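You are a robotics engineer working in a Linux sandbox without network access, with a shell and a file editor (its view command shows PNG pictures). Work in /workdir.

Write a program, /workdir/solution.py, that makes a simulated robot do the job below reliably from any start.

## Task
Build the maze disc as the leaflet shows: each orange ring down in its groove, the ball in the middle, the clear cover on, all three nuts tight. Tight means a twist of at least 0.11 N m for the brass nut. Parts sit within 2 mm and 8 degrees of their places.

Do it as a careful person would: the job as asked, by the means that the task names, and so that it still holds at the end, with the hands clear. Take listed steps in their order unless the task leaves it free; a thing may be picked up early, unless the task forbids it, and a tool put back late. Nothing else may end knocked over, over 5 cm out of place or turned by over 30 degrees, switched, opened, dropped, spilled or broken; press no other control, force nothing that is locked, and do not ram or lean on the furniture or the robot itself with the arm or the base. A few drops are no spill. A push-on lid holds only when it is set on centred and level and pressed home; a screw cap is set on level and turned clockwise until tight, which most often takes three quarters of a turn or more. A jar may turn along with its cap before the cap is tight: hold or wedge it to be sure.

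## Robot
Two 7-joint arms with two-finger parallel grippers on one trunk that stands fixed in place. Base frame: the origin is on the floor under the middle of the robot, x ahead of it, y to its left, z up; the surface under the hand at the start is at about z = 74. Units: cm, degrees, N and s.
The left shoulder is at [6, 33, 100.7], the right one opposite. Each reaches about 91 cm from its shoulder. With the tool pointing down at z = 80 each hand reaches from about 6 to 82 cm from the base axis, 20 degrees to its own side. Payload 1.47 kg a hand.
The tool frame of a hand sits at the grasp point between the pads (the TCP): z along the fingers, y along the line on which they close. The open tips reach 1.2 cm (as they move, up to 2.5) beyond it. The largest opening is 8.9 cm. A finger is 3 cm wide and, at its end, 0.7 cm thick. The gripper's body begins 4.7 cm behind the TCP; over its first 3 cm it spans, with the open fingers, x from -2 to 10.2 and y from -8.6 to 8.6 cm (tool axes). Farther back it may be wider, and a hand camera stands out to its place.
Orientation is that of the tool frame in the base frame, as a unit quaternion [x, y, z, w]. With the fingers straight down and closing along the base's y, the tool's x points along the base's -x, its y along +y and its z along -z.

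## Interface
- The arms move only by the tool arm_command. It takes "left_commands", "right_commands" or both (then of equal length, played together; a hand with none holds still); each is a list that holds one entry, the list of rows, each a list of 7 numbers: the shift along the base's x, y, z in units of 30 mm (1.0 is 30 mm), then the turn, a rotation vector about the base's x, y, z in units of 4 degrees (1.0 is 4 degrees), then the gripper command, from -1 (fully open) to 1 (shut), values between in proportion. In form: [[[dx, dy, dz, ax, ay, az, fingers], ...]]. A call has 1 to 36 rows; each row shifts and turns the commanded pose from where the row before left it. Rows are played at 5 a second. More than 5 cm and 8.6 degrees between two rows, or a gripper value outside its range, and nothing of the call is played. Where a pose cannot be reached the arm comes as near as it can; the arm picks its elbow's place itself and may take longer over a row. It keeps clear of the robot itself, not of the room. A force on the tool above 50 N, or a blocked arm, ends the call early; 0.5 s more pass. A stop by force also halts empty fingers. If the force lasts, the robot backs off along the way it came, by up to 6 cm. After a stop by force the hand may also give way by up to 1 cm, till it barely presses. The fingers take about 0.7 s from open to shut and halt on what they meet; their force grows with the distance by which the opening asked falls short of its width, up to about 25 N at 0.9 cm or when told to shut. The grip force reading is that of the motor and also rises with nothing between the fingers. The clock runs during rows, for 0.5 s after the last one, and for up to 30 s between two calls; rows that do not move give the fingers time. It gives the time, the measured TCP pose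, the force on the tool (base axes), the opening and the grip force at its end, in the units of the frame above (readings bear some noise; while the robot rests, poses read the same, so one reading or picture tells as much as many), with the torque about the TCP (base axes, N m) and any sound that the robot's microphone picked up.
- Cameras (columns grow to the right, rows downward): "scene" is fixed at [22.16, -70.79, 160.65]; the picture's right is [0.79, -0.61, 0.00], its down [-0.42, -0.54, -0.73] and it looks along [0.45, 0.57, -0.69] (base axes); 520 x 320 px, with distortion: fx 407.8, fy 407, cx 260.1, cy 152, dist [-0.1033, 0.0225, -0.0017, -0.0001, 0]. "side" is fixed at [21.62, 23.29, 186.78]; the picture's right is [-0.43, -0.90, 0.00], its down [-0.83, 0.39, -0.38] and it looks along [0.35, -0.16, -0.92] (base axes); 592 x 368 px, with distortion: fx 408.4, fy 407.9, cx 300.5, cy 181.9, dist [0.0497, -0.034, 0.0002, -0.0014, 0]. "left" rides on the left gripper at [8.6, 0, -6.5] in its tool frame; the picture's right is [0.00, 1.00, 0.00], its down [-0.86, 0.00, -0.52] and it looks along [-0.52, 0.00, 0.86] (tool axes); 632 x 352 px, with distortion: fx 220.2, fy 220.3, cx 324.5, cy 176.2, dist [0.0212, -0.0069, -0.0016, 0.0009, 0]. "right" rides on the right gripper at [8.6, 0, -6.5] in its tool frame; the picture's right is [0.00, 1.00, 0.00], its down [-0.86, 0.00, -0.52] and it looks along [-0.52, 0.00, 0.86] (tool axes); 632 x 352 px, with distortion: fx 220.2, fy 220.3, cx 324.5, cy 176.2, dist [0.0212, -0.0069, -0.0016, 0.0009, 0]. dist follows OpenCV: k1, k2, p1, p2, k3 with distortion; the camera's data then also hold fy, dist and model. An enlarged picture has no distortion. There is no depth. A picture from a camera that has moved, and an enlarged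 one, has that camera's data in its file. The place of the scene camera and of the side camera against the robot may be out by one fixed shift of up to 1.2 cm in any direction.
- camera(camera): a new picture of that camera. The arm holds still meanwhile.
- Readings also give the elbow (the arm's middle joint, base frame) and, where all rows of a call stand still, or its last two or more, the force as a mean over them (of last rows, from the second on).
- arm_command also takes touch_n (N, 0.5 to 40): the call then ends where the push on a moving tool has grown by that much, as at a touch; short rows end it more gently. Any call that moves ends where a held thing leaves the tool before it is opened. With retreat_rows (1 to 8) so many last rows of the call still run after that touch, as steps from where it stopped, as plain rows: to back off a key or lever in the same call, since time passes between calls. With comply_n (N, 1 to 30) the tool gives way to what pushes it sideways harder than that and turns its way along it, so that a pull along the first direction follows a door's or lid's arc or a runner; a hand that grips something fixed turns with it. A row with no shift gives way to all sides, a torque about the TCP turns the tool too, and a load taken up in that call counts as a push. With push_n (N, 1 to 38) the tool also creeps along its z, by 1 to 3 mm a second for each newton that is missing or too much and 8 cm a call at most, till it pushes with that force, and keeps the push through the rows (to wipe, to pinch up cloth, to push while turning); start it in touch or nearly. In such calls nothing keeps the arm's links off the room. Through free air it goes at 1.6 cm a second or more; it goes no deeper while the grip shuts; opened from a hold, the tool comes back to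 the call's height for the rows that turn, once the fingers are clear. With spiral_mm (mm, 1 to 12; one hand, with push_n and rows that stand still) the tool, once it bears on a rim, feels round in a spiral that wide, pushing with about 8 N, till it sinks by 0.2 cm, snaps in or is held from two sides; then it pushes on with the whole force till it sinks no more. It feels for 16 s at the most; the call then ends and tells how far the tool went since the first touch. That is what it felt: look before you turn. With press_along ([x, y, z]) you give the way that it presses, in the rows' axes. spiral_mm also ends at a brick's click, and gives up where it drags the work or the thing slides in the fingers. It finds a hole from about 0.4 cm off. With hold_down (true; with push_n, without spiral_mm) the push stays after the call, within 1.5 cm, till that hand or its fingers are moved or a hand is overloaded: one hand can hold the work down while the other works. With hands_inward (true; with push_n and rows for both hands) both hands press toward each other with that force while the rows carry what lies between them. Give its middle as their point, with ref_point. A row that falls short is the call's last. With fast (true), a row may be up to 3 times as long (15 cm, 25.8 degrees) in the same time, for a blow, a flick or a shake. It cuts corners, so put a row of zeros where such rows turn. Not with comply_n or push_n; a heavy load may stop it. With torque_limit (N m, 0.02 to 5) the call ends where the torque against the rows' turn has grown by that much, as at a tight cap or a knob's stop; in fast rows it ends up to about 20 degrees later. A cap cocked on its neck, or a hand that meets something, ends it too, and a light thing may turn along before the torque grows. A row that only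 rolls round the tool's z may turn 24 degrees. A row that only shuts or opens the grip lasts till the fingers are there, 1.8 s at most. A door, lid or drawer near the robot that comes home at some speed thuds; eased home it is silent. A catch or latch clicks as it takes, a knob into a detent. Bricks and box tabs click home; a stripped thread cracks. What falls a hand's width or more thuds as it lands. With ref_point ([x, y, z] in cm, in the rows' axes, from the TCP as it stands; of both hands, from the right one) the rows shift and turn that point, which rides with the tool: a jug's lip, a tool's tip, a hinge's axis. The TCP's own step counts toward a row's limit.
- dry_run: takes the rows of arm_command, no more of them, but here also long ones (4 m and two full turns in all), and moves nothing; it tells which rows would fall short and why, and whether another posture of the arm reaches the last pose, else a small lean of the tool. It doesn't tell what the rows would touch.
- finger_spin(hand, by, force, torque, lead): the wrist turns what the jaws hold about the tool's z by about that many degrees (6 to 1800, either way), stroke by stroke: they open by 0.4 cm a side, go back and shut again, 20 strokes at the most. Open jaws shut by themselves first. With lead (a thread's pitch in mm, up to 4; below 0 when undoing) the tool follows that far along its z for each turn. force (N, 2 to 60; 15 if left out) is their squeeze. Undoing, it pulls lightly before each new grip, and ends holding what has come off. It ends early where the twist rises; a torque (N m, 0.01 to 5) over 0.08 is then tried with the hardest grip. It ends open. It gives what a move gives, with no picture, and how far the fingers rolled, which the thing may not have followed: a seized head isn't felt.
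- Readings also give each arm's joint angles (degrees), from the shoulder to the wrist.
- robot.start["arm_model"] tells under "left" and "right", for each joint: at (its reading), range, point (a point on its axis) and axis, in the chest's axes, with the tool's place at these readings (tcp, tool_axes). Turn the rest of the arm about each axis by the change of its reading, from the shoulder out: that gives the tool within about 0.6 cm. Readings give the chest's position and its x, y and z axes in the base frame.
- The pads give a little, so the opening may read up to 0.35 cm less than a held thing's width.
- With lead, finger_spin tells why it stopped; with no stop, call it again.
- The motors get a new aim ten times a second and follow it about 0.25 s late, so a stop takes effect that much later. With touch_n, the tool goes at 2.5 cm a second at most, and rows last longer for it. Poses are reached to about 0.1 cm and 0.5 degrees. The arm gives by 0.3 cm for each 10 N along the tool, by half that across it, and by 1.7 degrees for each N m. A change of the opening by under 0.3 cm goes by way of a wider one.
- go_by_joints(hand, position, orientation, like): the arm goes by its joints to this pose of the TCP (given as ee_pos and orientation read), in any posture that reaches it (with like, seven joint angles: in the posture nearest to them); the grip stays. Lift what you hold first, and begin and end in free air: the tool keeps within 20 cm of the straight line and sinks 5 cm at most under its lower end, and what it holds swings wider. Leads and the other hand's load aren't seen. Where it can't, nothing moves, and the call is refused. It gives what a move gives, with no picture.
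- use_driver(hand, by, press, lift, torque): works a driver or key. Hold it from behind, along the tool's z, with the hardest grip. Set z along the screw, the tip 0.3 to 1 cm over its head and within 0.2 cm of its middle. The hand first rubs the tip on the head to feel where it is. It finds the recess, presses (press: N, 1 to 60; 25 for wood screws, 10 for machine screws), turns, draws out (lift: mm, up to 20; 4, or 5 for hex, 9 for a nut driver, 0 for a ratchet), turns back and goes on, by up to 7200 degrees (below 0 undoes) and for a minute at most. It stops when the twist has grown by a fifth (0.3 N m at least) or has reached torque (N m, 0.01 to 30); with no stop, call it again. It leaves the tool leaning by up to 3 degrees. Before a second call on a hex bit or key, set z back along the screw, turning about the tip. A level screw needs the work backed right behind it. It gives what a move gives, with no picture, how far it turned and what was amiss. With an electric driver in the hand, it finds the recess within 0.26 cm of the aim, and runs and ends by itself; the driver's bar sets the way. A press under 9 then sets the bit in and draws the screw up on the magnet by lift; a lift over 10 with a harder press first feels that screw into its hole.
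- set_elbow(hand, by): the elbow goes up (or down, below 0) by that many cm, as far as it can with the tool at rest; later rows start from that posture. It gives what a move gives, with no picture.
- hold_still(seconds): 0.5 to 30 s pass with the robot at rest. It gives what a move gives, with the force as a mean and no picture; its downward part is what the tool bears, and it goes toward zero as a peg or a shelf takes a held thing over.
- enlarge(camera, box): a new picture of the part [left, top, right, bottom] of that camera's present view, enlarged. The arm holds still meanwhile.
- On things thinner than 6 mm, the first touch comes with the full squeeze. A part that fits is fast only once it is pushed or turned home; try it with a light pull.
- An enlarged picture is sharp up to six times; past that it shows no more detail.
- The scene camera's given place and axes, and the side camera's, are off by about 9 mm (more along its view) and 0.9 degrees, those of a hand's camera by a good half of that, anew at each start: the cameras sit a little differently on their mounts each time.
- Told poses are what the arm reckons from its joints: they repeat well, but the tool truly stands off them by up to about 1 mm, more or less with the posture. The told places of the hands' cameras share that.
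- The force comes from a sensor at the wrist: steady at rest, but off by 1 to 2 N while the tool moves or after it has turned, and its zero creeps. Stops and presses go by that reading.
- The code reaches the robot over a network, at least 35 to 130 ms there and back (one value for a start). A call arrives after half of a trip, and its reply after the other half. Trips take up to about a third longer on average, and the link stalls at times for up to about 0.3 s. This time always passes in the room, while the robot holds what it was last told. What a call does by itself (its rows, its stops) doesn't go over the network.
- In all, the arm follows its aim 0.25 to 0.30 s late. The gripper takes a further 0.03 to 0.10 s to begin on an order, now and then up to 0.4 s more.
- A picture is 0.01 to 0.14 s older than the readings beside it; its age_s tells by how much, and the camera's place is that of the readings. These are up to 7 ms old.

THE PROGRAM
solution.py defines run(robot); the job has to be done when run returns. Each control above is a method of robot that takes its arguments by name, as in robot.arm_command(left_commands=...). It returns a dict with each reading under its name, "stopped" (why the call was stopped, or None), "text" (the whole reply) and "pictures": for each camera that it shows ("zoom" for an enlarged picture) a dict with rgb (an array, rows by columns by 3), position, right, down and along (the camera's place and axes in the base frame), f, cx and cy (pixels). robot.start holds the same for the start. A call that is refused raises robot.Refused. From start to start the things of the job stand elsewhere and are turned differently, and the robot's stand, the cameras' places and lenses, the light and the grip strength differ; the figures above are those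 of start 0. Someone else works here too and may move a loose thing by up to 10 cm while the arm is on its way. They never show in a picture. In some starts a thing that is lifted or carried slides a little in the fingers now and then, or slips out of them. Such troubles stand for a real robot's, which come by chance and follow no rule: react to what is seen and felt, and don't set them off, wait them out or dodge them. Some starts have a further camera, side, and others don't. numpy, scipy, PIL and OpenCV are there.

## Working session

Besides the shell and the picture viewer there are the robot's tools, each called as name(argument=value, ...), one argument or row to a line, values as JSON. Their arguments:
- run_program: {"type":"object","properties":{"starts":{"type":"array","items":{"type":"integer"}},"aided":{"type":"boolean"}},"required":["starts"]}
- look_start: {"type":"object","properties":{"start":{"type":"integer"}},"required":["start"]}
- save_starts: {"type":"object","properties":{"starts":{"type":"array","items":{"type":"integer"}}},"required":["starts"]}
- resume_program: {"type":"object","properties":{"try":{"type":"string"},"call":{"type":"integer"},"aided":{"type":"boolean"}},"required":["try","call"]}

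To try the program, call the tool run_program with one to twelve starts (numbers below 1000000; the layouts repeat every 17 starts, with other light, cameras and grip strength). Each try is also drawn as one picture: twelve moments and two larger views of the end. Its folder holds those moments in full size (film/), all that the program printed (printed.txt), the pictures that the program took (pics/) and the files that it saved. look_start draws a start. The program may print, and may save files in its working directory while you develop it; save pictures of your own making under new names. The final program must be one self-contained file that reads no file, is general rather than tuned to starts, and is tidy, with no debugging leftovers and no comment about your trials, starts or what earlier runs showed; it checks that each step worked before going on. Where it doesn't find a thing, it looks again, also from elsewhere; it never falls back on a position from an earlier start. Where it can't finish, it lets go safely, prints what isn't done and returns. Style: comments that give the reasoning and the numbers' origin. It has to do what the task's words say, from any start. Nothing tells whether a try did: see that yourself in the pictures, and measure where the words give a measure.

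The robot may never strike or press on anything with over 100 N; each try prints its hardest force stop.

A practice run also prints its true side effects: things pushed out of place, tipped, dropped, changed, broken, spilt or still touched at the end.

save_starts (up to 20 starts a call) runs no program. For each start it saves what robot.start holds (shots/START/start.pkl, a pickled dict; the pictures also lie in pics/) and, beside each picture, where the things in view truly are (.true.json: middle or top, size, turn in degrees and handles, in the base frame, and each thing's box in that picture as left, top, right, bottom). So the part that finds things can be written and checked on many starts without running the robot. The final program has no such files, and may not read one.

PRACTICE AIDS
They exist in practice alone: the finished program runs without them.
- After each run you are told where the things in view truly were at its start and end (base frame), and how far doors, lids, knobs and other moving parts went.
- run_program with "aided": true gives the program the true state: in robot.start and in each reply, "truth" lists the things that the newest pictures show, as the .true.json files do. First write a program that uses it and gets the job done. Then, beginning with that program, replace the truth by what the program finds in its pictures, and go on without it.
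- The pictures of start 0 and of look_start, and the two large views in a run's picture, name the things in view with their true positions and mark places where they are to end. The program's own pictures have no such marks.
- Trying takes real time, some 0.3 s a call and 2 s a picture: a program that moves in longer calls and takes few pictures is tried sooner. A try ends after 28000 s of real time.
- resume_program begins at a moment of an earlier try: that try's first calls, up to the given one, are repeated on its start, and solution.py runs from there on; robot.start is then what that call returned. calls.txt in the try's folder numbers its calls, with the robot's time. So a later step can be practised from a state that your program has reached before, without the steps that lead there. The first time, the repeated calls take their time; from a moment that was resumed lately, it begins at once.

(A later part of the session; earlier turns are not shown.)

```bash
cd /workdir && cat src/70_hands.py src/40_arm.py
```

```text
# ---------------------------------------------------------------- finding and handling
@dataclass
class Load:
    part: Part
    grip: Grip
    held: Pose            # the part in the tool frame


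def cheapest(options):
    """The rest of the (cost, ...) tuple with the least cost, or None if all cost infinitely much."""
    best = min(options, key=lambda option: option[0], default=(np.inf,))
    return best[1:] if np.isfinite(best[0]) else None


class Hands:
    """Both arms at the bench: how they get about, find a part, pick it up and put it down."""

    def __init__(self, robot):
        self.link, self.bench = Link(robot), Bench()
        self.arms = [Arm(self.link, side) for side in ("left", "right")]
        self.builder = None

    # ---- getting about
    def travel(self, arm, target):
        """Draw back, cross at a safe height and come down to target. The other arm makes way first."""
        for other in self.arms:
            if other is not arm:
                self.park(other)
        self.cross(arm, target)

    def cross(self, arm, target):
        bench = self.bench
        ends = [bench.over(arm.pose), bench.over(target)]
        # Near the leaflet the hand only moves straight toward it or away from it.
        leave, arrive = (end.shifted([min(bench.clear_x(end.p[2]) - end.p[0], 0), 0, 0]) for end in ends)
        if arm.load is None and abs(arm.reading("joint angles")[2]) > 35:
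            # A move by joints may sink by 5 cm.
            arm.go(ends[0], leave, leave.at_height(max(leave.p[2], bench.level + 7)))
            arm.raise_elbow()
            arm.go(arrive, ends[1], target)
        elif np.linalg.norm(ends[0].error_to(ends[1]) / [1, 1, 1, 5, 5, 5]) < 2:
            arm.go(*ends, target)
        else:
            arm.go(ends[0], leave, arrive, ends[1], target)

    def park(self, arm):
        """Out to its own side, beyond the other arm's reach, and far enough out not to fold up."""
        place = arm.shoulder + [34, 32 * arm.sign, 0]
        if apart(arm.pose.p, place) > 2:
            self.cross(arm, Pose.tool(place, arm.yaw_for(place, 30)))

    def nearest_arm(self, point):
        return min(self.arms, key=lambda arm: apart(arm.shoulder, point))

    def strain(self, arm, hand, opening, part=None):
        """How awkward a hand pose is: a few units, or infinite if it is out of reach or blocked."""
        slack, winding = min(arm.slack(hand), arm.slack(self.bench.over(hand))), arm.winding(hand)
        # The last joint stops 5 degrees short of a full turn, and the elbow's place adds up to 17.
        if slack < 0.5 or abs(winding - 180) > 158:
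            return np.inf
        gap = self.bench.gaps(hand(hand_points(opening)), part).min()
        return 3 / (slack + 0.5) + ((winding - 180) / 140) ** 4 + 0.5 / (gap + 0.1) if gap > 0.01 else np.inf

    def look_down(self, arm, point, distance):
        """Bring the camera straight over point, or as near to that as the arm and the leaflet allow."""
        arm.set_fingers(FULL_OPENING, wait=False)
        for back in range(0, 40, 4):
            below = point + back * radial(bearing(arm.shoulder - point))
            # Fingers slanting inward suit near places, fingers slanting outward far ones.
            poses = [arm.facing(below, distance, winding, -CAMERA_SLANT) for winding in (25, 180)]
            best = cheapest((abs(arm.slack(pose) - 15), pose) for pose in poses if arm.slack(pose) > 3
                            and self.bench.gaps(pose(hand_points(FULL_OPENING))).min() > 1.5)
            if best:
                return self.travel(arm, *best)
        raise Trouble("the camera cannot get over the table")

    # ---- finding
    def scan(self, point, distance=30.0, lonely=0.8):
        """Look at the table within 20 cm of point, and note what is bare and which missing parts are there."""
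        bench, arm, step = self.bench, self.nearest_arm(point), 0.15
        self.look_down(arm, np.r_[point[:2], bench.table], distance)
        view = arm.look()
        bench.note_bare(view, point, 28)
        grid = level_grid(point, 30, step, bench.table)

        def in_tile(places):
            return (abs(places - point)[..., :2] < 20).all(-1) & (abs(places - bench.dish.p)[..., :2] < bench.HALF_AREA).all(-1)

        for part in (*bench.rings, bench.cover):
            for pose in part.spot(view, grid, step) if part.missing else []:
                if part.missing and in_tile(pose.p):
                    self.identify(arm, [part], pose)
        for pose in specks(view, grid, step, in_tile(grid) & (apart(grid, bench.dish.p) > FIXTURE_RADIUS), lonely):
            small = [part for part in (*bench.nuts, bench.ball) if part.missing]
            if small and all(apart(pose.p, other.pose.p) > 1.5 for other in (*bench.nuts, bench.ball) if not other.missing):
                self.identify(arm, small, pose)
        return view

    def scan_dish(self, part, distance):
        """A part that has fallen may lie on the dish, at any height up to the studs' tips, or lean on it."""
        bench, arm, step = self.bench, self.builder, 0.1
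        self.look_down(arm, bench.dish.p, distance + part.extent)
        half = RIM_RADII[1] + part.extent
        view = arm.look_at(around(bench.dish.p, half + part.extent)).without(bench.rings_beside(part))
        for z in bench.ground(bench.dish.p) + np.array([0.0, 1.5, 0.75, -0.75, 2.25]):
            for pose in part.spot_on_dish(view, level_grid(bench.dish.p, half + part.extent, step, z), step):
                if part.missing and apart(pose.p, bench.dish.p) < half:
                    self.identify(arm, [part], pose)

    def identify(self, arm, parts, near):
        """Take a close look at near, and note if one of these parts lies there. Any missing nut stands for all."""
        view = arm.look_at(parts[0].outline(near, 2.5)).without(self.bench.rings_beside(parts[0]))
        for part in {type(part): part for part in reversed(parts)}.values():
            pose = part.measure(view, near)
            print("    identify", part.name, near.p, pose and (pose.p, round(pose.yaw, 1), round(pose.tilt, 1)))  #D
            if pose and not any(other in self.bench.nuts and apart(other.pose.p, pose.p) < 1.2 for other in self.bench.others(part)):
                part.pose, part.missing = pose, False
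                return

    def stations(self, xs, ys):
        return [self.bench.dish.p + [x, y, 0] for y in ys for x in xs]

    def survey(self):
        """One pass over the whole table, in tiles of 28 by 24 cm that each picture overlaps well."""
        points = self.stations([-14], (-12, 12, 36)) + self.stations([14], (36, 12, -12, -36)) + self.stations([-14], [-36])
        self.bench.note_leaflets([self.scan(point) for point in points])

    def search(self, part):
        """Look where it last was, then all around, and then again from nearer and from in between."""
        last = (part.pose or self.bench.dish).p
        passes = [([last], 30, 0.4), (self.stations((-14, 14), (-36, -12, 12, 36)), 30, 0.6),
                  (self.stations((-24, 0, 24), (-48, -24, 0, 24, 48)), 22, 0.3)]
        for points, distance, lonely in passes:
            for point in sorted(points, key=lambda point: apart(point, last)):
                if part.missing:
                    self.scan(point, distance, lonely)
            if part.missing:
                self.scan_dish(part, distance - 5)
            if not part.missing:
                return
        raise Hopeless(f"the {part.name} is nowhere to be seen")

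    # ---- planning
    def opening_for(self, grip, pose):
        return grip.narrow if self.bench.in_dish(pose.p) else grip.opening

    def taking_cost(self, arm, part, pose, grip):
        hand = pose @ grip.hand
        failures = sum(np.linalg.norm(hand.error_to(failed) / [2, 2, 2, 25, 25, 25]) < 1 for failed in part.failed_grips)
        return grip.cost + 5 * failures + self.strain(arm, hand, self.opening_for(grip, pose), part)

    def seat_for(self, part, hand, opening):
        """The cost of the builder's best way to put the part in (hand is in the part's frame), and that seat."""
        seats = [self.bench.dish @ seat for seat in part.seats]
        return min(((self.strain(self.builder, seat @ hand, opening, part), seat) for seat in seats),
                   key=lambda option: option[0])

    def straight_way(self, part, pose):
        """The builder and its best grip from straight above that serves at the seat too, or None."""
        costs = [(self.taking_cost(self.builder, part, pose, grip), grip) for grip in part.grips(0)]
        return cheapest((cost + self.seat_for(part, grip.hand, grip.narrow)[0], self.builder, grip)
                        for cost, grip in costs if np.isfinite(cost))

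    def any_way(self, part):
        """The best arm and grip to pick the part up at all. Leaning 40 degrees adds 15 cm of reach."""
        return cheapest((self.taking_cost(arm, part, part.pose, grip), arm, grip) for arm in self.arms
                        for lean in (0, -10, -20, -30, -40, 10, 20) for grip in part.grips(lean))

    def resting_place(self, arm):
        """A free place for the arm's load, from which the builder can take it, or None."""
        part, grip = arm.load.part, arm.load.grip
        now = arm.load_pose
        places, spare = self.bench.free_places(part)
        costs = (apart(places, now.p) / 20 + 3 / (spare + 1) + abs(apart(places, self.builder.shoulder) - 56) / 6
                 + np.maximum(48 - apart(places, arm.shoulder), 0) / 3)
        poses = (Pose.level(place, now.yaw + bearing(place - arm.shoulder) - bearing(now.p - arm.shoulder) + roll)
                 for place in places[np.argsort(costs)] for roll in (0, 40, -40))
        reached = (pose for pose in poses if self.strain(arm, pose @ grip.hand, grip.opening, part) < 4)
        return next((pose for pose in itertools.islice(reached, 60) if self.straight_way(part, pose)), None)

    # ---- picking up and putting down
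    def fetch(self, part):
        """End with the builder holding the part from straight above."""
        for _ in range(10):
            if part.missing:
                self.search(part)
            way = self.straight_way(part, part.pose)
            if way:
                if self.take(part, *way):
                    return
                continue
            # It has to be moved first. Parts have left the table since it was last seen.
            shoulder = self.builder.shoulder
            self.scan(shoulder + 56 * radial(bearing(part.pose.p - shoulder)))
            way = self.any_way(part)
            if not way:
                part.missing = True
                raise Trouble(f"no hand can get at the {part.name}")
            if self.take(part, *way):
                place = self.resting_place(way[0])
                if not place:
                    raise Trouble(f"there is no free place for the {part.name}")
                self.put_down(way[0], place)
        raise Trouble(f"the {part.name} is never where it was seen")

    def take(self, part, arm, grip):
        """Pick the part up. False if the last look shows it elsewhere, which needs a new plan."""
        bench, planned = self.bench, part.pose @ grip.hand
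        print(f"  take {part.name} {arm.side} at {planned.p} lean {grip.lean} winding {arm.winding(planned):.0f} slack {arm.slack(planned):.1f} t={self.link.readings['clock']}")  #D
        arm.set_fingers(self.opening_for(grip, part.pose), wait=False)
        self.travel(arm, bench.over(planned))
        pose = part.measure(arm.look_at(part.outline(part.pose, 2.5)).without(bench.rings_beside(part)), part.pose)
        print("    look", pose and (pose.p, round(pose.yaw, 1), round(pose.tilt, 1), (pose.p - part.pose.p) * 10), np.array(arm.reading("joint angles")))  #D
        if pose is None:
            part.missing = True
            part.failed_grips += (planned,)
            return False
        if part is not bench.cover and pose.tilt < 1 and abs(pose.p[2] - bench.table) < 0.2:
            pose = Pose.level([*pose.p[:2], bench.table], pose.yaw)       # one picture tells heights poorly
        part.pose, hand = pose, pose @ grip.hand
        if part.home is None or apart(pose.p, bench.dish.p) > RIM_RADII[1] + part.extent:
            part.home = pose
        if np.linalg.norm(hand.error_to(planned) / [1, 1, 1, 6, 6, 6]) > 1:
            return False

        # No grip is deeper than 1.3 cm, so the fingers are still over the part when they line up.
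        arm.settle(hand.backed(1.5))
        if not arm.advance(1.5, newtons=4, step=0.4):
            arm.settle(hand)
        before = arm.pose
        # A touch within the last 2 mm is only a finger's back brushing a neighbour.
        blocked = np.linalg.norm(before.p - hand.p) > 0.2
        if not blocked:
            arm.set_fingers(0)
        print("    grip", blocked, arm.opening, grip.width, arm.reading("grip_force"), arm.pose.error_to(hand)[:3] * 10)  #D
        if blocked or not grip.fits(arm.opening):
            part.failed_grips += (hand,)
            arm.set_fingers(self.opening_for(grip, pose))
            raise Trouble(f"the fingers {'met something on their way to' if blocked else 'did not close on'} the {part.name}")
        # The fingers centre the part between them.
        held = before.inverse() @ pose
        held.p[1] = grip.hand.inverse().p[1]
        arm.load = Load(part, grip, held)
        arm.go(bench.over(arm.pose), step=1.5)
        return True

    def put_down(self, arm, pose):
        print("  put down", arm.load.part.name, pose.p, round(pose.yaw))  #D
        self.travel(arm, (pose @ arm.load.held.inverse()).backed(2.0))
        arm.advance(2.6, newtons=3)
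        part = arm.load.part
        self.let_go(arm, arm.load.grip.opening)
        part.pose = part.home = pose

    def put_back(self, arm):
        """Put the load where it last lay on the table, or else on a free place."""
        part = arm.load.part
        taken = any(apart(other.pose.p, part.home.p) < other.extent + part.extent for other in self.bench.others(part))
        self.put_down(arm, (taken and self.resting_place(arm)) or part.home)

    def let_go(self, arm, opening):
        arm.load.part.pose, arm.load = arm.load_pose, None
        arm.set_fingers(opening)
        arm.go(self.bench.over(arm.pose), step=1.0)

    def recover(self):
        """After a trouble, end with both hands empty and raised."""
        for arm in self.arms:
            if arm.load and not arm.load.grip.fits(arm.opening):
                part, fell_from = arm.load.part, arm.load_pose.p
                part.pose, part.missing = Pose.level([*fell_from[:2], self.bench.ground(fell_from)]), True
                arm.load = None
            arm.go(self.bench.over(arm.pose), step=1.0)
            if arm.load:
                arm.load.part.failed_grips += (arm.load.part.home @ arm.load.grip.hand,)
                self.put_back(arm)


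# --------------------------------------------------------------------------------- arms
class Link:
    """The connection to the robot; it keeps the newest readings."""

    def __init__(self, robot):
        self.robot, self.readings = robot, robot.start

    def call(self, control, **arguments):
        try:
            reply = getattr(self.robot, control)(**arguments)
        except self.robot.Refused as refusal:
            raise Trouble(f"{control} was refused: {refusal}") from refusal
        if "left_ee_pos" in reply:
            self.readings = reply
        return reply


class Arm:
    """One arm with its gripper and camera.

    Every move counts from the measured pose, so repeating it takes out the servo's error.
    """

    def __init__(self, link, side):
        self.link, self.side = link, side
        self.sign = 1 if side == "left" else -1
        start = link.robot.start
        self.shoulder = (np.array(start["chest position"])
                         + np.array(start["arm_model"][side]["point"][0]) @ np.array(start["chest axes"]))
        self.lens = View(start["pictures"][side])
        self.mount = np.zeros(6)
        self.fingers = -1.0       # the gripper command
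        self.load = None

    def reading(self, name):
        return self.link.readings[f"{self.side}_{name}"]

    @property
    def pose(self):
        return Pose(np.array(self.reading("ee_pos")),
                    Rotation.from_quat(self.reading("orientation")).as_matrix())

    @property
    def opening(self):
        return self.reading("finger_gap")

    @property
    def load_pose(self):
        return self.pose @ self.load.held

    # ---- what it can reach
    def slack(self, pose):
        """How many cm the arm could stretch beyond this pose."""
        axis = pose.R[:, 2]
        out = pose.p - WRIST_BACK * axis - self.shoulder
        aside = out - (out @ axis) * axis
        return ARM_STRETCH - np.linalg.norm(out - WRIST_ASIDE * aside / np.linalg.norm(aside))

    def yaw_for(self, point, winding):
        return bearing(point - self.shoulder) + self.sign * winding

    def winding(self, pose):
        """The wrist's roll, 0 to 360, from the camera facing the shoulder. Its stops lie at both ends."""
        return self.sign * (bearing(-upright(pose.R)[:, 0]) - bearing(pose.p - self.shoulder)) % 360

    def wound(self):
        """The present winding. Near the stops only the last joint tells which end it is at."""
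        last_joint = self.reading("joint angles")[6] + 180
        return last_joint + wrap(self.winding(self.pose) - last_joint)

    def facing(self, point, distance, winding, lean=0.0):
        """The tool pose that puts point on the camera's axis, that far from the lens."""
        pose = Pose.tool(point, self.yaw_for(point, winding), lean)
        return pose.shifted(-pose.R @ (CAMERA_AT + distance * CAMERA_AXES[:, 2]))

    # ---- moving
    def path(self, start, wound, target, step):
        """Poses from start to target, step cm and 8 degrees apart at most (a row allows 8.6).

        The wrist rolls the way that stays off its stops. The line bends around the shoulder,
        where the arm would have to fold so far that its elbow swings over.
        """
        leans = [turn_vector(upright(pose.R).T @ pose.R) for pose in (start, target)]
        roll, length = self.winding(target) - wound, np.linalg.norm(target.p - start.p)
        nearest = min(48, apart(start.p, self.shoulder), apart(target.p, self.shoulder))
        degrees = abs(roll) + np.linalg.norm(leans[1] - leans[0]) + 1.2 * np.degrees(length / nearest)
        count, poses = int(np.ceil(max(length / step, degrees / 8, 1))), []
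        for share in np.arange(1, count + 1) / count:
            p = start.p + share * (target.p - start.p)
            p = p + max(nearest - apart(p, self.shoulder), 0) * radial(bearing(p - self.shoulder))
            down = Pose.tool(p, self.yaw_for(p, wound + share * roll))
            poses.append(Pose(p, down.R @ turn(leans[0] + share * (leans[1] - leans[0]))))
        return poses

    def play(self, steps, **options):
        """Play steps of six numbers, in cm and degrees. Returns why they ended early, or None."""
        rows = [[*map(float, np.divide(step, [3, 3, 3, 4, 4, 4])), self.fingers] for step in steps]
        for first in range(0, len(rows), 36):
            reply = self.link.call("arm_command", **{f"{self.side}_commands": [rows[first:first + 36]]}, **options)
            why = reply["stopped"] or next((f"{key}: {reply[key]}" for key in reply if "out of reach" in key), None)
            if why:
                return why
        return None

    def go(self, *targets, step=3.0):
        """Move through the targets. The arm follows 0.3 s late, so it rests for two rows at each."""
        poses, wound = [self.pose], self.wound()
        for target in targets:
            if target is targets[-1] or np.linalg.norm(poses[-1].error_to(target)) > 0.3:
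                poses += self.path(poses[-1], wound, target, step) + [target] * 2
                wound = self.winding(target)
        why = self.play([before.error_to(after) for before, after in zip(poses, poses[1:-1])])
        if why or np.linalg.norm(self.pose.p - targets[-1].p) > 1.0:
            raise Trouble(f"the {self.side} hand did not get to its aim ({why})")

    def settle(self, target, within=0.1):
        """Go to target, anew if need be: each move scatters by about 0.6 mm and 0.3 degrees."""
        errors = []  #D
        for _ in range(8):
            self.go(target, step=1.0)
            error = self.pose.error_to(target)
            errors.append(f"{10*np.linalg.norm(error[:3]):.2f}/{np.linalg.norm(error[3:]):.2f}")  #D
            if np.linalg.norm(error[:3]) < within and np.linalg.norm(error[3:]) < max(6 * within, 0.4):
                break
        print("      settle", *errors)  #D

    def advance(self, depth, newtons, step=0.2):
        """Creep along the fingers by depth, or till something pushes back. True if something did."""
        count = int(np.ceil(depth / step))
        why = self.play([[*depth / count * self.pose.R[:, 2], 0, 0, 0]] * count, touch_n=newtons)
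        if why and "as much as was asked" not in why:
            raise Trouble(f"the {self.side} hand was stopped ({why})")
        return why is not None

    def set_fingers(self, opening, wait=True):
        """Without waiting, they move during the next rows."""
        self.fingers = float(np.clip(1 - 2 * opening / FULL_OPENING, -1, 1))
        if wait:
            self.play(np.zeros((3, 6)))

    def raise_elbow(self):
        """Bring the elbow back over the line from shoulder to hand, where all joints have room."""
        pose = self.pose
        like = [-self.sign * bearing(pose.p - self.shoulder), 20, 0, 100, 0, 70, self.wound() - 180]
        with contextlib.suppress(Trouble):      # refused: the arm can go on as it is
            self.link.call("go_by_joints", hand=self.side, position=pose.p.tolist(),
                           orientation=self.reading("orientation"), like=[float(angle) for angle in like])

    # ---- seeing
    def look(self):
        picture = self.link.call("camera", camera=self.side)["pictures"][self.side]
        return View(picture, self.mount, self.opening)

    def look_at(self, *points):
        """A picture enlarged (six times at most: more shows no more) to just hold these points."""
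        self.lens.told = self.pose @ Pose(CAMERA_AT, CAMERA_AXES)
        self.lens.set_mount(self.mount)
        size = np.array([self.lens.width, self.lens.height])
        uv = np.clip(self.lens.project(np.vstack(points)), 0, size)
        share = max(((uv.max(axis=0) - uv.min(axis=0)) / size).max(), 1 / 6)
        if share > 0.9:
            return self.look()
        half = share * size / 2
        middle = np.clip((uv.max(axis=0) + uv.min(axis=0)) / 2, half, size - half)
        box = [int(round(side)) for side in (*middle - half, *middle + half)]
        picture = self.link.call("enlarge", camera=self.side, box=box)["pictures"]["zoom"]
        return View(picture, self.mount, self.opening)
```

```bash
cd /workdir && cat src/30_shapes.py src/35_parts.py
```

```text
# ------------------------------------------------------------------------------- shapes
def segment(a, b, count):
    """Points along a straight edge, clear of its ends, with their tangents."""
    a, b = np.array(a, float), np.array(b, float)
    points = a + np.linspace(0.2, 0.8, count)[:, None] * (b - a)
    return points, np.tile((b - a) / np.linalg.norm(b - a), (count, 1))


def around(centre, radius, height=0.0):
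    """Points that enclose an upright cylinder standing on centre."""
    circle = centre + radius * radial(np.arange(0.0, 360.0, 20.0))
    return np.vstack([circle, circle + height * UP])


def arc(radius, z, first=0.0, last=360.0, spacing=0.25):
    """Points along a level arc, with their outward directions."""
    count = max(int(np.radians(last - first) * radius / spacing), 24)
    out = radial(first + (np.arange(count) + 0.5) * (last - first) / count)
    return radius * out + z * UP, out


@dataclass
class Grip:
    """A way to hold a part."""
    hand: Pose            # the tool in the part's frame
    lean: float
    opening: float        # of the fingers on the way down
    width: float          # of what they close on
    cost: float = 0.0

    @property
    def narrow(self):
        """The opening between the rings. The gripper makes a change under 0.3 cm by way of a wider one."""
        return self.width + 0.4

    def fits(self, opening):
        """Whether shut fingers at this opening hold the part. The pads give by up to 0.35 cm."""
        return max(self.width - 0.4, 0.2) < opening < self.width + 0.3


def grip_at(point, depth, yaw, lean, opening, width, cost=0.0, ground=0.0):
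    """A grip whose pads hold point (in the part's frame) depth cm behind their tips.

    A leaning finger's lower corner leads by up to 1.5 cm, half its width, times the lean's
    sine; the point is then taken nearer to that corner, which stays 0.15 cm over ground.
    """
    sine, cosine = abs(np.sin(np.radians(lean))), np.cos(np.radians(lean))
    aside = min(0.8, 3 * sine)
    depth = min(depth, (point[2] - ground - 0.15 - (1.5 - aside) * sine) / cosine)
    hand = Pose.tool(point, yaw, lean)
    held = np.array([np.sign(lean) * aside, 0.0, fingertip(width) - depth])
    return Grip(hand.shifted(-hand.R @ held), lean, opening, width, cost + abs(lean) / 10)


class Part:
    """A loose part. Its frame has the origin in the middle of its foot.

    Each kind tells its name, its extent (a radius), its height, its seats in the dish's frame,
    its solids (upright tubes: x, y, inner and outer radius, top) and its grips.
    """
    pose = None           # where it was last seen
    home = None           # where it last lay outside the dish
    missing = True        # it has not been seen yet, or not since it was found gone
    fitted = False
    failed_grips = ()     # hand poses from which it could not be taken
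    leeway = (0.6, 8.0)   # cm and degrees by which it may sit off in the fingers and still go in

    def outline(self, pose, margin):
        return around(pose.p, self.extent + margin, self.height)

    def gauge(self, arm, held, rings):
        """Its pose in the tool frame, within about 1 cm of held, or None. These rings may lie behind it."""
        view = arm.look_at(self.outline(arm.pose @ held, 1.0)).without(rings)
        pose = self.measure_aloft(view, view.tool @ held)
        return pose and view.tool.inverse() @ pose

    def confirm(self, view, pose):
        """Halfway between pose and what this second look shows. None if they are 2 mm apart: it has slid."""
        seen, share = fit_pose(self.edges, [view], pose, FREE / 8, (0.2, 0.12, 0.08))
        rim = around(np.zeros(3), self.extent)
        print("    confirm", share, np.linalg.norm(seen(rim) - pose(rim), axis=1).max() * 10)  #D
        same = share > 0.65 and np.linalg.norm(seen(rim) - pose(rim), axis=1).max() < 0.22
        return pose.nudged(pose.error_to(seen) / 2) if same else None


TOP, SIDE = 1, 2          # a ring's faces


class Ring(Part):
    """One maze ring; its x runs through its gap."""

    def __init__(self, name, radius, gap, fin, bridge, bridge_width):
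        self.name, self.radius, self.gap, self.fin = name, radius, gap, fin
        self.bridge, self.bridge_width = bridge, bridge_width
        self.inner, self.outer = radius - RING_WALL / 2, radius + RING_WALL / 2
        self.extent, self.height = self.outer + FIN_LENGTH, RING_HEIGHT
        self.seats = [Pose.level(-GROOVE_DEPTH * UP, bridge)]
        self.solids = [(0, 0, self.inner, self.outer, RING_HEIGHT)] + [
            (*r * radial(fin)[:2], 0, 0.2, RING_HEIGHT) for r in self.outer + np.array([0.3, 0.7, 1.1])]

        lines = []
        for r in (self.inner, self.outer):
            for z in (0.0, RING_HEIGHT):
                points, out = arc(r, z, gap / 2 + 1, 359 - gap / 2)
                lines.append((points, np.cross(UP, out)))
        for end in radial(np.array([gap / 2, -gap / 2])):
            for r in (self.inner, self.outer):
                lines.append(segment(r * end, r * end + RING_HEIGHT * UP, 8))
            for z in (0.0, RING_HEIGHT):
                lines.append(segment(self.inner * end + z * UP, self.outer * end + z * UP, 4))
        # The fin stands on the dish's floor, so it ends a groove's depth above the ring's foot.
        out, side = radial(fin), radial(fin + 90) * FIN_WIDTH / 2
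        outline = np.array([self.radius * out + side, self.extent * out + side,
                            self.extent * out - side, self.radius * out - side])
        low, high = outline + GROOVE_DEPTH * UP, outline + RING_HEIGHT * UP
        for a, b in ((low[0], low[1]), (low[3], low[2]), (high[0], high[1]), (high[3], high[2]),
                     (low[1], high[1]), (low[2], high[2])):
            lines.append(segment(a, b, 6))
        self.points, self.tangents = (np.vstack(part) for part in zip(*lines))

        ribs = radial(np.linspace(gap / 2, 360 - gap / 2, 49))
        feet = np.stack([r * ends for r in (self.inner, self.outer) for ends in (ribs[:-1], ribs[1:])], axis=1)
        self.blocks = np.vstack([np.hstack([feet, feet + RING_HEIGHT * UP]), [np.vstack([low, high])]])

    def faces(self, view, pose):
        """A picture of it alone: SIDE or TOP where that face shows, else 0."""
        faces = np.zeros((view.height, view.width), np.uint8)
        corners = np.round(view.project(pose(self.blocks)) * 8).astype(np.int32)
        for face, blocks in ((SIDE, corners), (TOP, corners[:, 4:])):
            for block in blocks:
                cv2.fillConvexPoly(faces, cv2.convexHull(block), face, shift=3)
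        return faces

    def edges(self, view, pose, reach, lowest=-1.0):
        """The top may glare and look like the table, or be shaded and look like the sides. So a wide
        search looks only for where a side's orange begins, and a narrow one for any change of colour."""
        uv, normals = across(view, pose, self.points, self.tangents)
        faces = self.faces(view, pose)
        ahead, behind = (np.round(pick(faces, uv + step * normals, 0.0)) for step in (2, -2))
        normals = normals * np.sign(ahead - behind)[:, None]
        keep, image = abs(ahead - behind) == SIDE, 60 * cv2.blur(view.orange(), (3, 3))
        if reach < 0.17:
            keep, image = np.where(self.points[:, 2] == RING_HEIGHT, ahead != behind, keep), view.rgb
        keep &= self.points[:, 2] > lowest
        return find_edges(view, image, pose, self.points[keep], uv[keep], normals[keep], reach, least=4.0)

    def upper_edges(self, view, pose, reach):
        """For a ring that may stand in its groove, which hides its foot."""
        return self.edges(view, pose, reach, lowest=2 * GROOVE_DEPTH)

    def grips(self, lean):
        """By the wall, one finger inside, or across the ring if that fits between the fingers."""
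        def half_depth(wall):
            """The fingers thicken behind their tips. Opened by 2 mm, they have to stay clear of a wall of that radius."""
            channel = np.sqrt(wall ** 2 - 1.5 ** 2) - (wall + RING_WALL - RING_SPACING)
            return min((channel - 0.24 - FINGER_END) / FINGER_TAPER, 0.6) / 2 if lean == 0 else 0.5

        grips = []
        for angle in np.arange(0.0, 360.0, 10.0):
            if self.outer < FULL_OPENING / 2 - 0.5:
                # Both pads need wall under them, and neither may sweep the fin.
                off_gap = abs(wrap(angle, 180)) - self.gap / 2
                off_fin = abs(wrap(angle - self.fin, 180)) - np.degrees(np.arctan2(1.7, self.outer))
                depth = half_depth(self.inner + RING_SPACING)
                if min(off_gap, off_fin) > 14:
                    grips.append(grip_at((RING_HEIGHT - depth) * UP, depth, angle + 90, lean,
                                         min(2 * self.outer + 1.2, FULL_OPENING), 2 * self.outer, 10 / min(off_gap, off_fin)))
            if self.inner > 3:
                spare = min(abs(wrap(angle)) - self.gap / 2, abs(wrap(angle - self.fin))) - np.degrees(2.2 / self.radius)
                # The flat inner pad bridges the curve: its corners, 1.5 cm out, touch first.
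                width = self.outer - np.sqrt(self.inner ** 2 - 1.4 ** 2)
                depth = half_depth(self.inner)
                point = (self.outer - width / 2) * radial(angle) + (RING_HEIGHT - depth) * UP
                if spare > 0:
                    grips += [grip_at(point, depth, angle + side, lean, width + 1.2, width, 3 / (spare + 3) + 3 * (self.inner < 4))
                              for side in (90, -90)]
        return grips

    def spot(self, view, grid, step):
        """Rough places of this ring standing on the grid's plane: a circle with orange above it."""
        orange = np.array([view.sample(view.orange(), grid + z * UP, 0.0) for z in np.linspace(0, RING_HEIGHT, 5)])
        score = (blur(orange.mean(axis=0), band(self.inner + 0.05, self.outer - 0.05, step))
                 - blur(orange.min(axis=0), band(self.outer + 0.4, self.outer + 0.9, step))
                 - blur(orange.min(axis=0), band(max(self.inner - 0.9, 0), self.inner - 0.4, step)))
        return [Pose.level(grid[index]) for index in peaks(score, 0.35, 3 / step, 2)]

    def spot_on_dish(self, view, grid, step):
        return self.spot(view, grid, step)

    def measure(self, view, near):
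        """Its pose within about 2 cm of near, flat or else tilted, or None."""
        starts = self.spot(view, level_grid(near.p, self.outer + 3, 0.1, near.p[2]), 0.1)[:1]
        for start, sigma in [(start, ON_TABLE) for start in starts] + [(start, FREE) for start in starts + [near]]:
            centred = fit_pose(self.edges, [view], start, sigma * NO_YAW, (0.5, 0.25, 0.12))[0]
            pose, share = fit_pose(self.edges, [view], self.turned(view, centred), sigma, (0.25, 0.12, 0.08))
            print("      ring share", share)  #D
            if share > 0.7:
                return pose
        # Partly in its groove, it shows no foot.
        pose, share = fit_pose(self.upper_edges, [view], near, FREE / 4, (0.16, 0.16, 0.12, 0.08))
        print("      ring upper share", share)  #D
        return pose if share > 0.7 else None

    def measure_aloft(self, view, near):
        pose, share = fit_pose(self.edges, [view], near, FREE, (1.0, 0.5, 0.25, 0.12, 0.08))
        print("      ring aloft share", share)  #D
        return pose if share > 0.7 else None

    def turned(self, view, pose):
        """pose, turned about its axis so that gap and fin lie where the picture has them.

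        A side that isn't orange speaks against a turn; a top, which may glare, hardly does.
        """
        votes = {face: (view.orange() - doubt) * (view.hidden_mask() == 0) for face, doubt in ((SIDE, 0.5), (TOP, 0.2))}

        def score(pose):
            faces = self.faces(view, pose)
            return sum(votes[face][faces == face].sum() for face in votes)

        yaws = np.arange(0.0, 360.0, np.degrees(0.25 / self.extent))
        return max((pose @ Pose.level((0, 0, 0), yaw) for yaw in yaws), key=score)


# In the leaflet's order. The angles: the gap's width, the fin's place from the gap, and the
# place and width of the bridge in the ring's groove.
RINGS = (Ring("largest ring", 7.3, 12.3, -100.0, 70.0, 11.6),
         Ring("large ring", 5.4, 17.0, -175.0, -70.0, 15.8),
         Ring("small ring", 3.5, 27.0, 70.0, 160.0, 25.0),
         Ring("smallest ring", 1.6, 67.3, -140.0, 0.0, 62.0))


class Dish:
    """The dish's edges, each with the direction in which the green lies beside it, and its solids."""
    solids = [(0, 0, 0, FIXTURE_RADIUS, 0.0), (0, 0, *RIM_RADII, RIM_HEIGHT)] + [
        (*STUD_RADIUS * radial(angle)[:2], 0, 0.25, STUD_TOP) for angle in STUD_ANGLES]

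    def __init__(self):
        lines = []
        for ring in RINGS:
            half = ring.bridge_width / 2
            for sign in (-1, 1):
                # Inside the smallest ring the floor is sunk for the ball.
                if sign > 0 or ring is not RINGS[-1]:
                    points, out = arc(ring.radius + sign * GROOVE_WIDTH / 2, 0.0,
                                      ring.bridge + half + 3, ring.bridge - half + 357)
                    lines.append((points, sign * out))
                end = ring.bridge + sign * half
                points, _ = segment(ring.inner * radial(end), ring.outer * radial(end), 8)
                lines.append((points, np.tile(radial(end - sign * 90), (8, 1))))
        for radius, sign in zip(RIM_RADII, (1, -1)):
            points, out = arc(radius, RIM_HEIGHT, spacing=0.35)
            lines.append((points, sign * out))
        self.points, self.greenward = (np.vstack(part) for part in zip(*lines))

    def edges(self, view, pose, reach):
        uv, normals = across(view, pose, self.points, np.cross(UP, self.greenward))
        green = view.project(pose(self.points + 0.01 * self.greenward)) - uv
        normals = normals * np.sign((green * normals).sum(axis=1))[:, None]
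        # The rim's edges are sharp only on the side away from the camera.
        eye = pose.inverse()(view.pose.p)
        far = ((eye - self.points) * self.points)[:, :2].sum(axis=1) < 0
        keep = (self.points[:, 2] == 0) | far
        return find_edges(view, view.dish_light(), pose, self.points[keep], uv[keep], normals[keep],
                          reach, least=4.0)


DISH = Dish()


def specks(view, grid, step, allowed, lonely):
    """Places where something small lies (a nut, the ball or neither), with that share of bare table around it."""
    rough, width = view.sample(view.roughness(), grid + BALL_RADIUS * UP, 0.0), 0.7 / step
    xx, xy, yy = (width ** 2 * ndimage.gaussian_filter(rough, width, order=order) for order in ((2, 0), (1, 1), (0, 2)))
    # The lesser curvature: it is 0 along an edge, 0.012 on a faint ball and 0.07 on a nut.
    spot = -(xx + yy) / 2 - np.hypot((xx - yy) / 2, xy)
    seen, near = view.shows(grid, 3) & ~view.hides(grid), band(1.9, 2.6, step)
    bare = blur(view.sample(view.bare(), grid, 0.0) * seen, near) / (blur(seen, near) + 1e-3)
    found = [index for index in peaks(spot * (seen & allowed), 0.008, 3 / step, 60) if bare[index] >= lonely]
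    return [Pose.level(grid[index]) for index in sorted(found, key=lambda index: -bare[index])[:12]]


class Ball(Part):
    name, extent, height = "ball", BALL_RADIUS, 2 * BALL_RADIUS
    # Where it is let go: the fingertips, 0.25 cm over its foot, just clear the smallest ring.
    seats = [Pose.level((RIM_HEIGHT - 0.05) * UP, yaw) for yaw in range(0, 360, 30)]
    leeway = (0.2, 180.0)
    solids = [(0, 0, 0, BALL_RADIUS, height)]

    def grips(self, lean):
        return [grip_at(BALL_RADIUS * UP, 0.35, yaw, lean, 2.6, 2 * BALL_RADIUS) for yaw in range(0, 360, 15)]

    def spot_on_dish(self, view, grid, step):
        score = circle_score(view, grid + BALL_RADIUS * UP, step, BALL_RADIUS)
        return [Pose.level(grid[index]) for index in peaks(score, 0.3, 2 / step, 3)]

    def sight(self, view, near, within):
        """The ball's middle, shifted across the line of sight to where its outline is, and how well that shows."""
        facing, step = view.facing(near(BALL_RADIUS * UP)), 0.02 + within / 200
        flat = level_grid((0, 0), within + 1, step, 0.0)
        return best_of(circle_score(view, facing(flat), step, BALL_RADIUS), facing(flat), apart(flat, (0, 0)) < within)

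    def glint(self, view, middle):
        """How far its brightest small spot outshines what is around: over 100 on polished steel, under 50 on plastic."""
        flat = level_grid((0, 0), 1.0, 0.04, 0.0)
        light = cv2.GaussianBlur(view.sample(view.brightness(), view.facing(middle)(flat), 0.0), (0, 0), 1)
        spots = cv2.morphologyEx(light, cv2.MORPH_TOPHAT, cv2.getStructuringElement(cv2.MORPH_ELLIPSE, (15, 15)))
        return spots[apart(flat, (0, 0)) < 0.45].max()

    def measure(self, view, near):
        middle, share = self.sight(view, near, 2.0)
        middle = view.on_plane(view.project(middle), near.p[2] + BALL_RADIUS)[0]
        print("      ball share", share, self.glint(view, middle))  #D
        return Pose(middle - BALL_RADIUS * UP, near.R) if share > 0.55 and self.glint(view, middle) > 80 else None

    def measure_aloft(self, view, near):
        """The pads hide its sides, so less of its outline shows. How far off it is doesn't show at all."""
        middle, share = self.sight(view, near, 0.8)
        print("      ball aloft share", share)  #D
        return near.shifted(middle - near(BALL_RADIUS * UP)) if share > 0.25 else None

    def confirm(self, view, pose):
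        seen = self.measure_aloft(view, pose)
        print("    confirm", seen and (seen.p - pose.p) * 10)  #D
        return pose.shifted((seen.p - pose.p) / 2) if seen and np.linalg.norm(seen.p - pose.p) < 0.17 else None


class Nut(Part):
    extent, height = NUT_RADIUS, NUT_HEIGHT
    solids = [(0, 0, 0, NUT_RADIUS, NUT_HEIGHT)]
    leeway = (0.15, 3.0)      # the wrist has to roll about the nut's own axis

    def __init__(self, name, angle):
        self.name, self.stud = name, STUD_RADIUS * radial(angle) + STUD_TOP * UP
        foot = STUD_RADIUS * radial(angle) + (RIM_HEIGHT + COVER_THICKNESS) * UP
        self.seats = [Pose.level(foot, yaw) for yaw in range(0, 360, 30)]

    def grips(self, lean):
        return [grip_at(1.0 * UP, 0.5, yaw, lean, 3.2, 2 * NUT_RADIUS) for yaw in range(0, 360, 15)]

    def edges(self, view, pose, reach):
        """The bore and the rim of the flat top, which may be lighter or darker than what is behind."""
        points, out = (np.vstack(part) for part in zip(arc(NUT_BORE, NUT_HEIGHT), arc(NUT_FACE, NUT_HEIGHT, spacing=0.1)))
        uv, normals = across(view, pose, points, np.cross(UP, out))
        return find_edges(view, view.rgb, pose, points, uv, normals, reach, least=4.0)

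    def spot_on_dish(self, view, grid, step):
        score = circle_score(view, grid + NUT_HEIGHT * UP, step, NUT_FACE)
        return [Pose.level(grid[index]) for index in peaks(score, 0.4, 2 / step, 4)]

    def sight(self, view, near, within):
        """near, shifted in the plane of its top to where face and bore match best, and how well."""
        step = 0.025
        flat = level_grid((0, 0), within + 1.2, step, 0.0)
        grid = near(flat + NUT_HEIGHT * UP)
        score = np.minimum(circle_score(view, grid, step, NUT_BORE), circle_score(view, grid, step, NUT_FACE) + 0.2)
        shift, share = best_of(score, flat, apart(flat, (0, 0)) < within)
        return near.shifted(near.R @ shift), share

    def measure(self, view, near):
        pose, share = self.sight(view, Pose.level(near.p, near.yaw), 2.0)
        print("      nut share", share)  #D
        return fit_pose(self.edges, [view], pose, ON_TABLE * NO_YAW, (0.06,))[0] if share > 0.68 else None

    def measure_aloft(self, view, near):
        """Its pose at any height and tilt, which the size and shape of its top tell, or None."""
        pose, share = fit_pose(self.edges, [view], self.sight(view, near, 1.0)[0], FREE * NO_YAW, (0.2, 0.12, 0.06, 0.04))
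        print("      nut aloft share", share)  #D
        return pose if share > 0.7 else None


class Cover(Part):
    """The clear cover. Once its faint holes have been found, its x runs through one of them."""
    name, extent, height = "cover", COVER_RADII[1], KNOB_TOP
    seats = [Pose.level(RIM_HEIGHT * UP, angle) for angle in STUD_ANGLES]
    solids = [(0, 0, 0, extent, COVER_THICKNESS), (0, 0, 0, KNOB_RADIUS, KNOB_TOP)]

    def grips(self, lean):
        return [grip_at(1.2 * UP, 0.55, yaw, lean, 4.2, 2 * KNOB_RADIUS, ground=COVER_THICKNESS)
                for yaw in range(0, 360, 15)]

    def edges(self, view, pose, reach):
        """Both sides of the opaque edge, which is bluer than the table and than the clear middle."""
        eye = pose.inverse()(view.pose.p)
        inner, outer = (arc(radius, COVER_THICKNESS, spacing=0.4) for radius in COVER_RADII)
        # Where the camera is beyond the edge, its outline is the lower corner.
        outer[0][outer[1] @ eye > COVER_RADII[1], 2] = 0.0
        points, bluer = np.vstack([inner[0], outer[0]]), np.vstack([inner[1], -outer[1]])
        uv, normals = across(view, pose, points, np.cross(UP, bluer))
        normals *= np.sign(((view.project(pose(points + 0.01 * bluer)) - uv) * normals).sum(axis=1))[:, None]
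        return find_edges(view, 300 * view.tint(2, 0), pose, points, uv, normals, reach, least=2.0)

    def knob_score(self, view, grid, step):
        """How much darker than its surroundings a disc of the knob's size is, 0 to 1."""
        light = view.sample(view.brightness(), grid, 255.0)
        return 1 - blur(light, band(0, 0.9, step)) / (blur(light, band(2.2, 3.0, step)) + 1)

    def spot(self, view, grid, step):
        """A disc that hazes the table blue, around a dark knob. It lies about 1 cm up, on its rest."""
        haze = np.clip(view.sample(view.tint(2, 0), grid + UP, 0.0), 0, 0.05) * ~view.hides(grid + UP) / 0.05
        disc = blur(haze, band(2.5, 9.5, step)) - blur(haze, band(11, 13, step))
        knob = self.knob_score(view, grid + 2 * UP, step) * (disc > 0.3) * ~view.hides(grid + 2 * UP)
        return [Pose.level(grid[index] + UP) for index in peaks(knob * disc, 0.1, 8 / step, 2)]

    def spot_on_dish(self, view, grid, step):
        knob = self.knob_score(view, grid + 1.1 * UP, step) * ~view.hides(grid + 1.1 * UP)
        return [Pose.level(grid[index]) for index in peaks(knob, 0.3, 4 / step, 2)]

    def measure(self, view, near):
        """Its pose but for the turn. It may hang off its rest, tilted by some 7 degrees."""
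        grid = level_grid(near.p, 5.5, 0.1, near.p[2] + 1.1)
        knob, darkness = best_of(self.knob_score(view, grid, 0.1), grid, (apart(grid, near.p) < 2.5) & ~view.hides(grid))
        start = Pose(knob - 1.1 * UP, near.R)
        pose, share = fit_pose(self.edges, [view], start, 1.5 * FREE * NO_YAW, (1.2, 0.8, 0.4, 0.2, 0.1))
        print("      cover", darkness, share, pose.p, pose.tilt)  #D
        return pose if darkness > 0.2 and share > 0.5 else None

    def measure_aloft(self, view, near):
        pose, share = fit_pose(self.edges, [view], near, FREE * NO_YAW, (1.2, 0.6, 0.3, 0.15, 0.1))
        print("      cover aloft share", share)  #D
        return pose if share > 0.6 else None

    def lies_at(self, view, seat):
        """Whether it lies flat there. On a single stud it would stand 6 mm higher and tilt by 4 degrees."""
        pose, share = fit_pose(self.edges, [view], seat, FREE * NO_YAW, (0.6, 0.3, 0.15, 0.1))
        print("    cover check", seat.error_to(pose) * [10, 10, 10, 1, 1, 1], share)  #D
        return share > 0.35 and np.linalg.norm(pose.p - seat.p) < 0.25 and pose.tilt < 1.2

    def hole_scores(self, view, pose, angles):
        """How well a hole's upper and lower edge match at each of these angles, 0 to 1."""
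        step, middle = 0.03, (angles[0] + angles[-1]) / 2
        stretch = pose @ Pose.level(STUD_RADIUS * radial(middle), middle)
        places = stretch.inverse()(pose(STUD_RADIUS * radial(angles)))[:, :2]
        half = np.round((abs(places).max(axis=0) + 0.7) / step)
        score = sum(circle_score(view, stretch(level_grid((0, 0), half * step, step, z)), step, HOLE_RADIUS, masked=False)
                    for z in (0.0, COVER_THICKNESS)) / 2
        # The pose may be off by a millimetre toward the middle or away from it, and by half that along the rim.
        score = ndimage.maximum_filter(score, (9, 3))
        return pick(score, (places / step + half)[:, ::-1])

    def gauge(self, arm, held, rings):
        """The turn is found too. To each side of the fingers the camera sees a third of the rim, and so one hole."""
        held = super().gauge(arm, held, rings)
        if held is None:
            return None
        lens = bearing(held.inverse()(CAMERA_AT))
        turns = np.arange(0.0, 120.0, 0.1)
        total = np.zeros(len(turns))
        for first in round(lens) + np.array([30, 70, 110, -70, -110, -150]):
            angles = first + np.arange(0.0, 40.0, 0.1)
            view = arm.look_at(*[around(place, 0.9) for place in (arm.pose @ held)(STUD_RADIUS * radial(angles[::21]))])
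            # Grain and reflections alone score up to about 0.15.
            total[np.round(angles * 10).astype(int) % len(turns)] += np.maximum(self.hole_scores(view, view.tool @ held, angles) - 0.15, 0)
        total = ndimage.gaussian_filter1d(total, 3, mode="wrap")
        best = turns[total.argmax()]
        print("      holes", best, total.max(), total[abs(wrap(turns - best, 120)) > 3].max())  #D
        sure = total.max() > 0.08 + 1.5 * total[abs(wrap(turns - best, 120)) > 3].max()
        return held @ Pose.level((0, 0, 0), best) if sure else None


def find_stud(view, place):
    """Where a stud's flat end shows within 1.2 cm of place (7 degrees of the dish's turn), or None."""
    grid = level_grid(place, 1.5, 0.015, place[2])
    tip, share = best_of(circle_score(view, grid, 0.015, STUD_TIP), grid, apart(grid, place) < 1.2)
    print("      stud", (tip - place) * 10, share)  #D
    return tip if share > 0.55 else None
```

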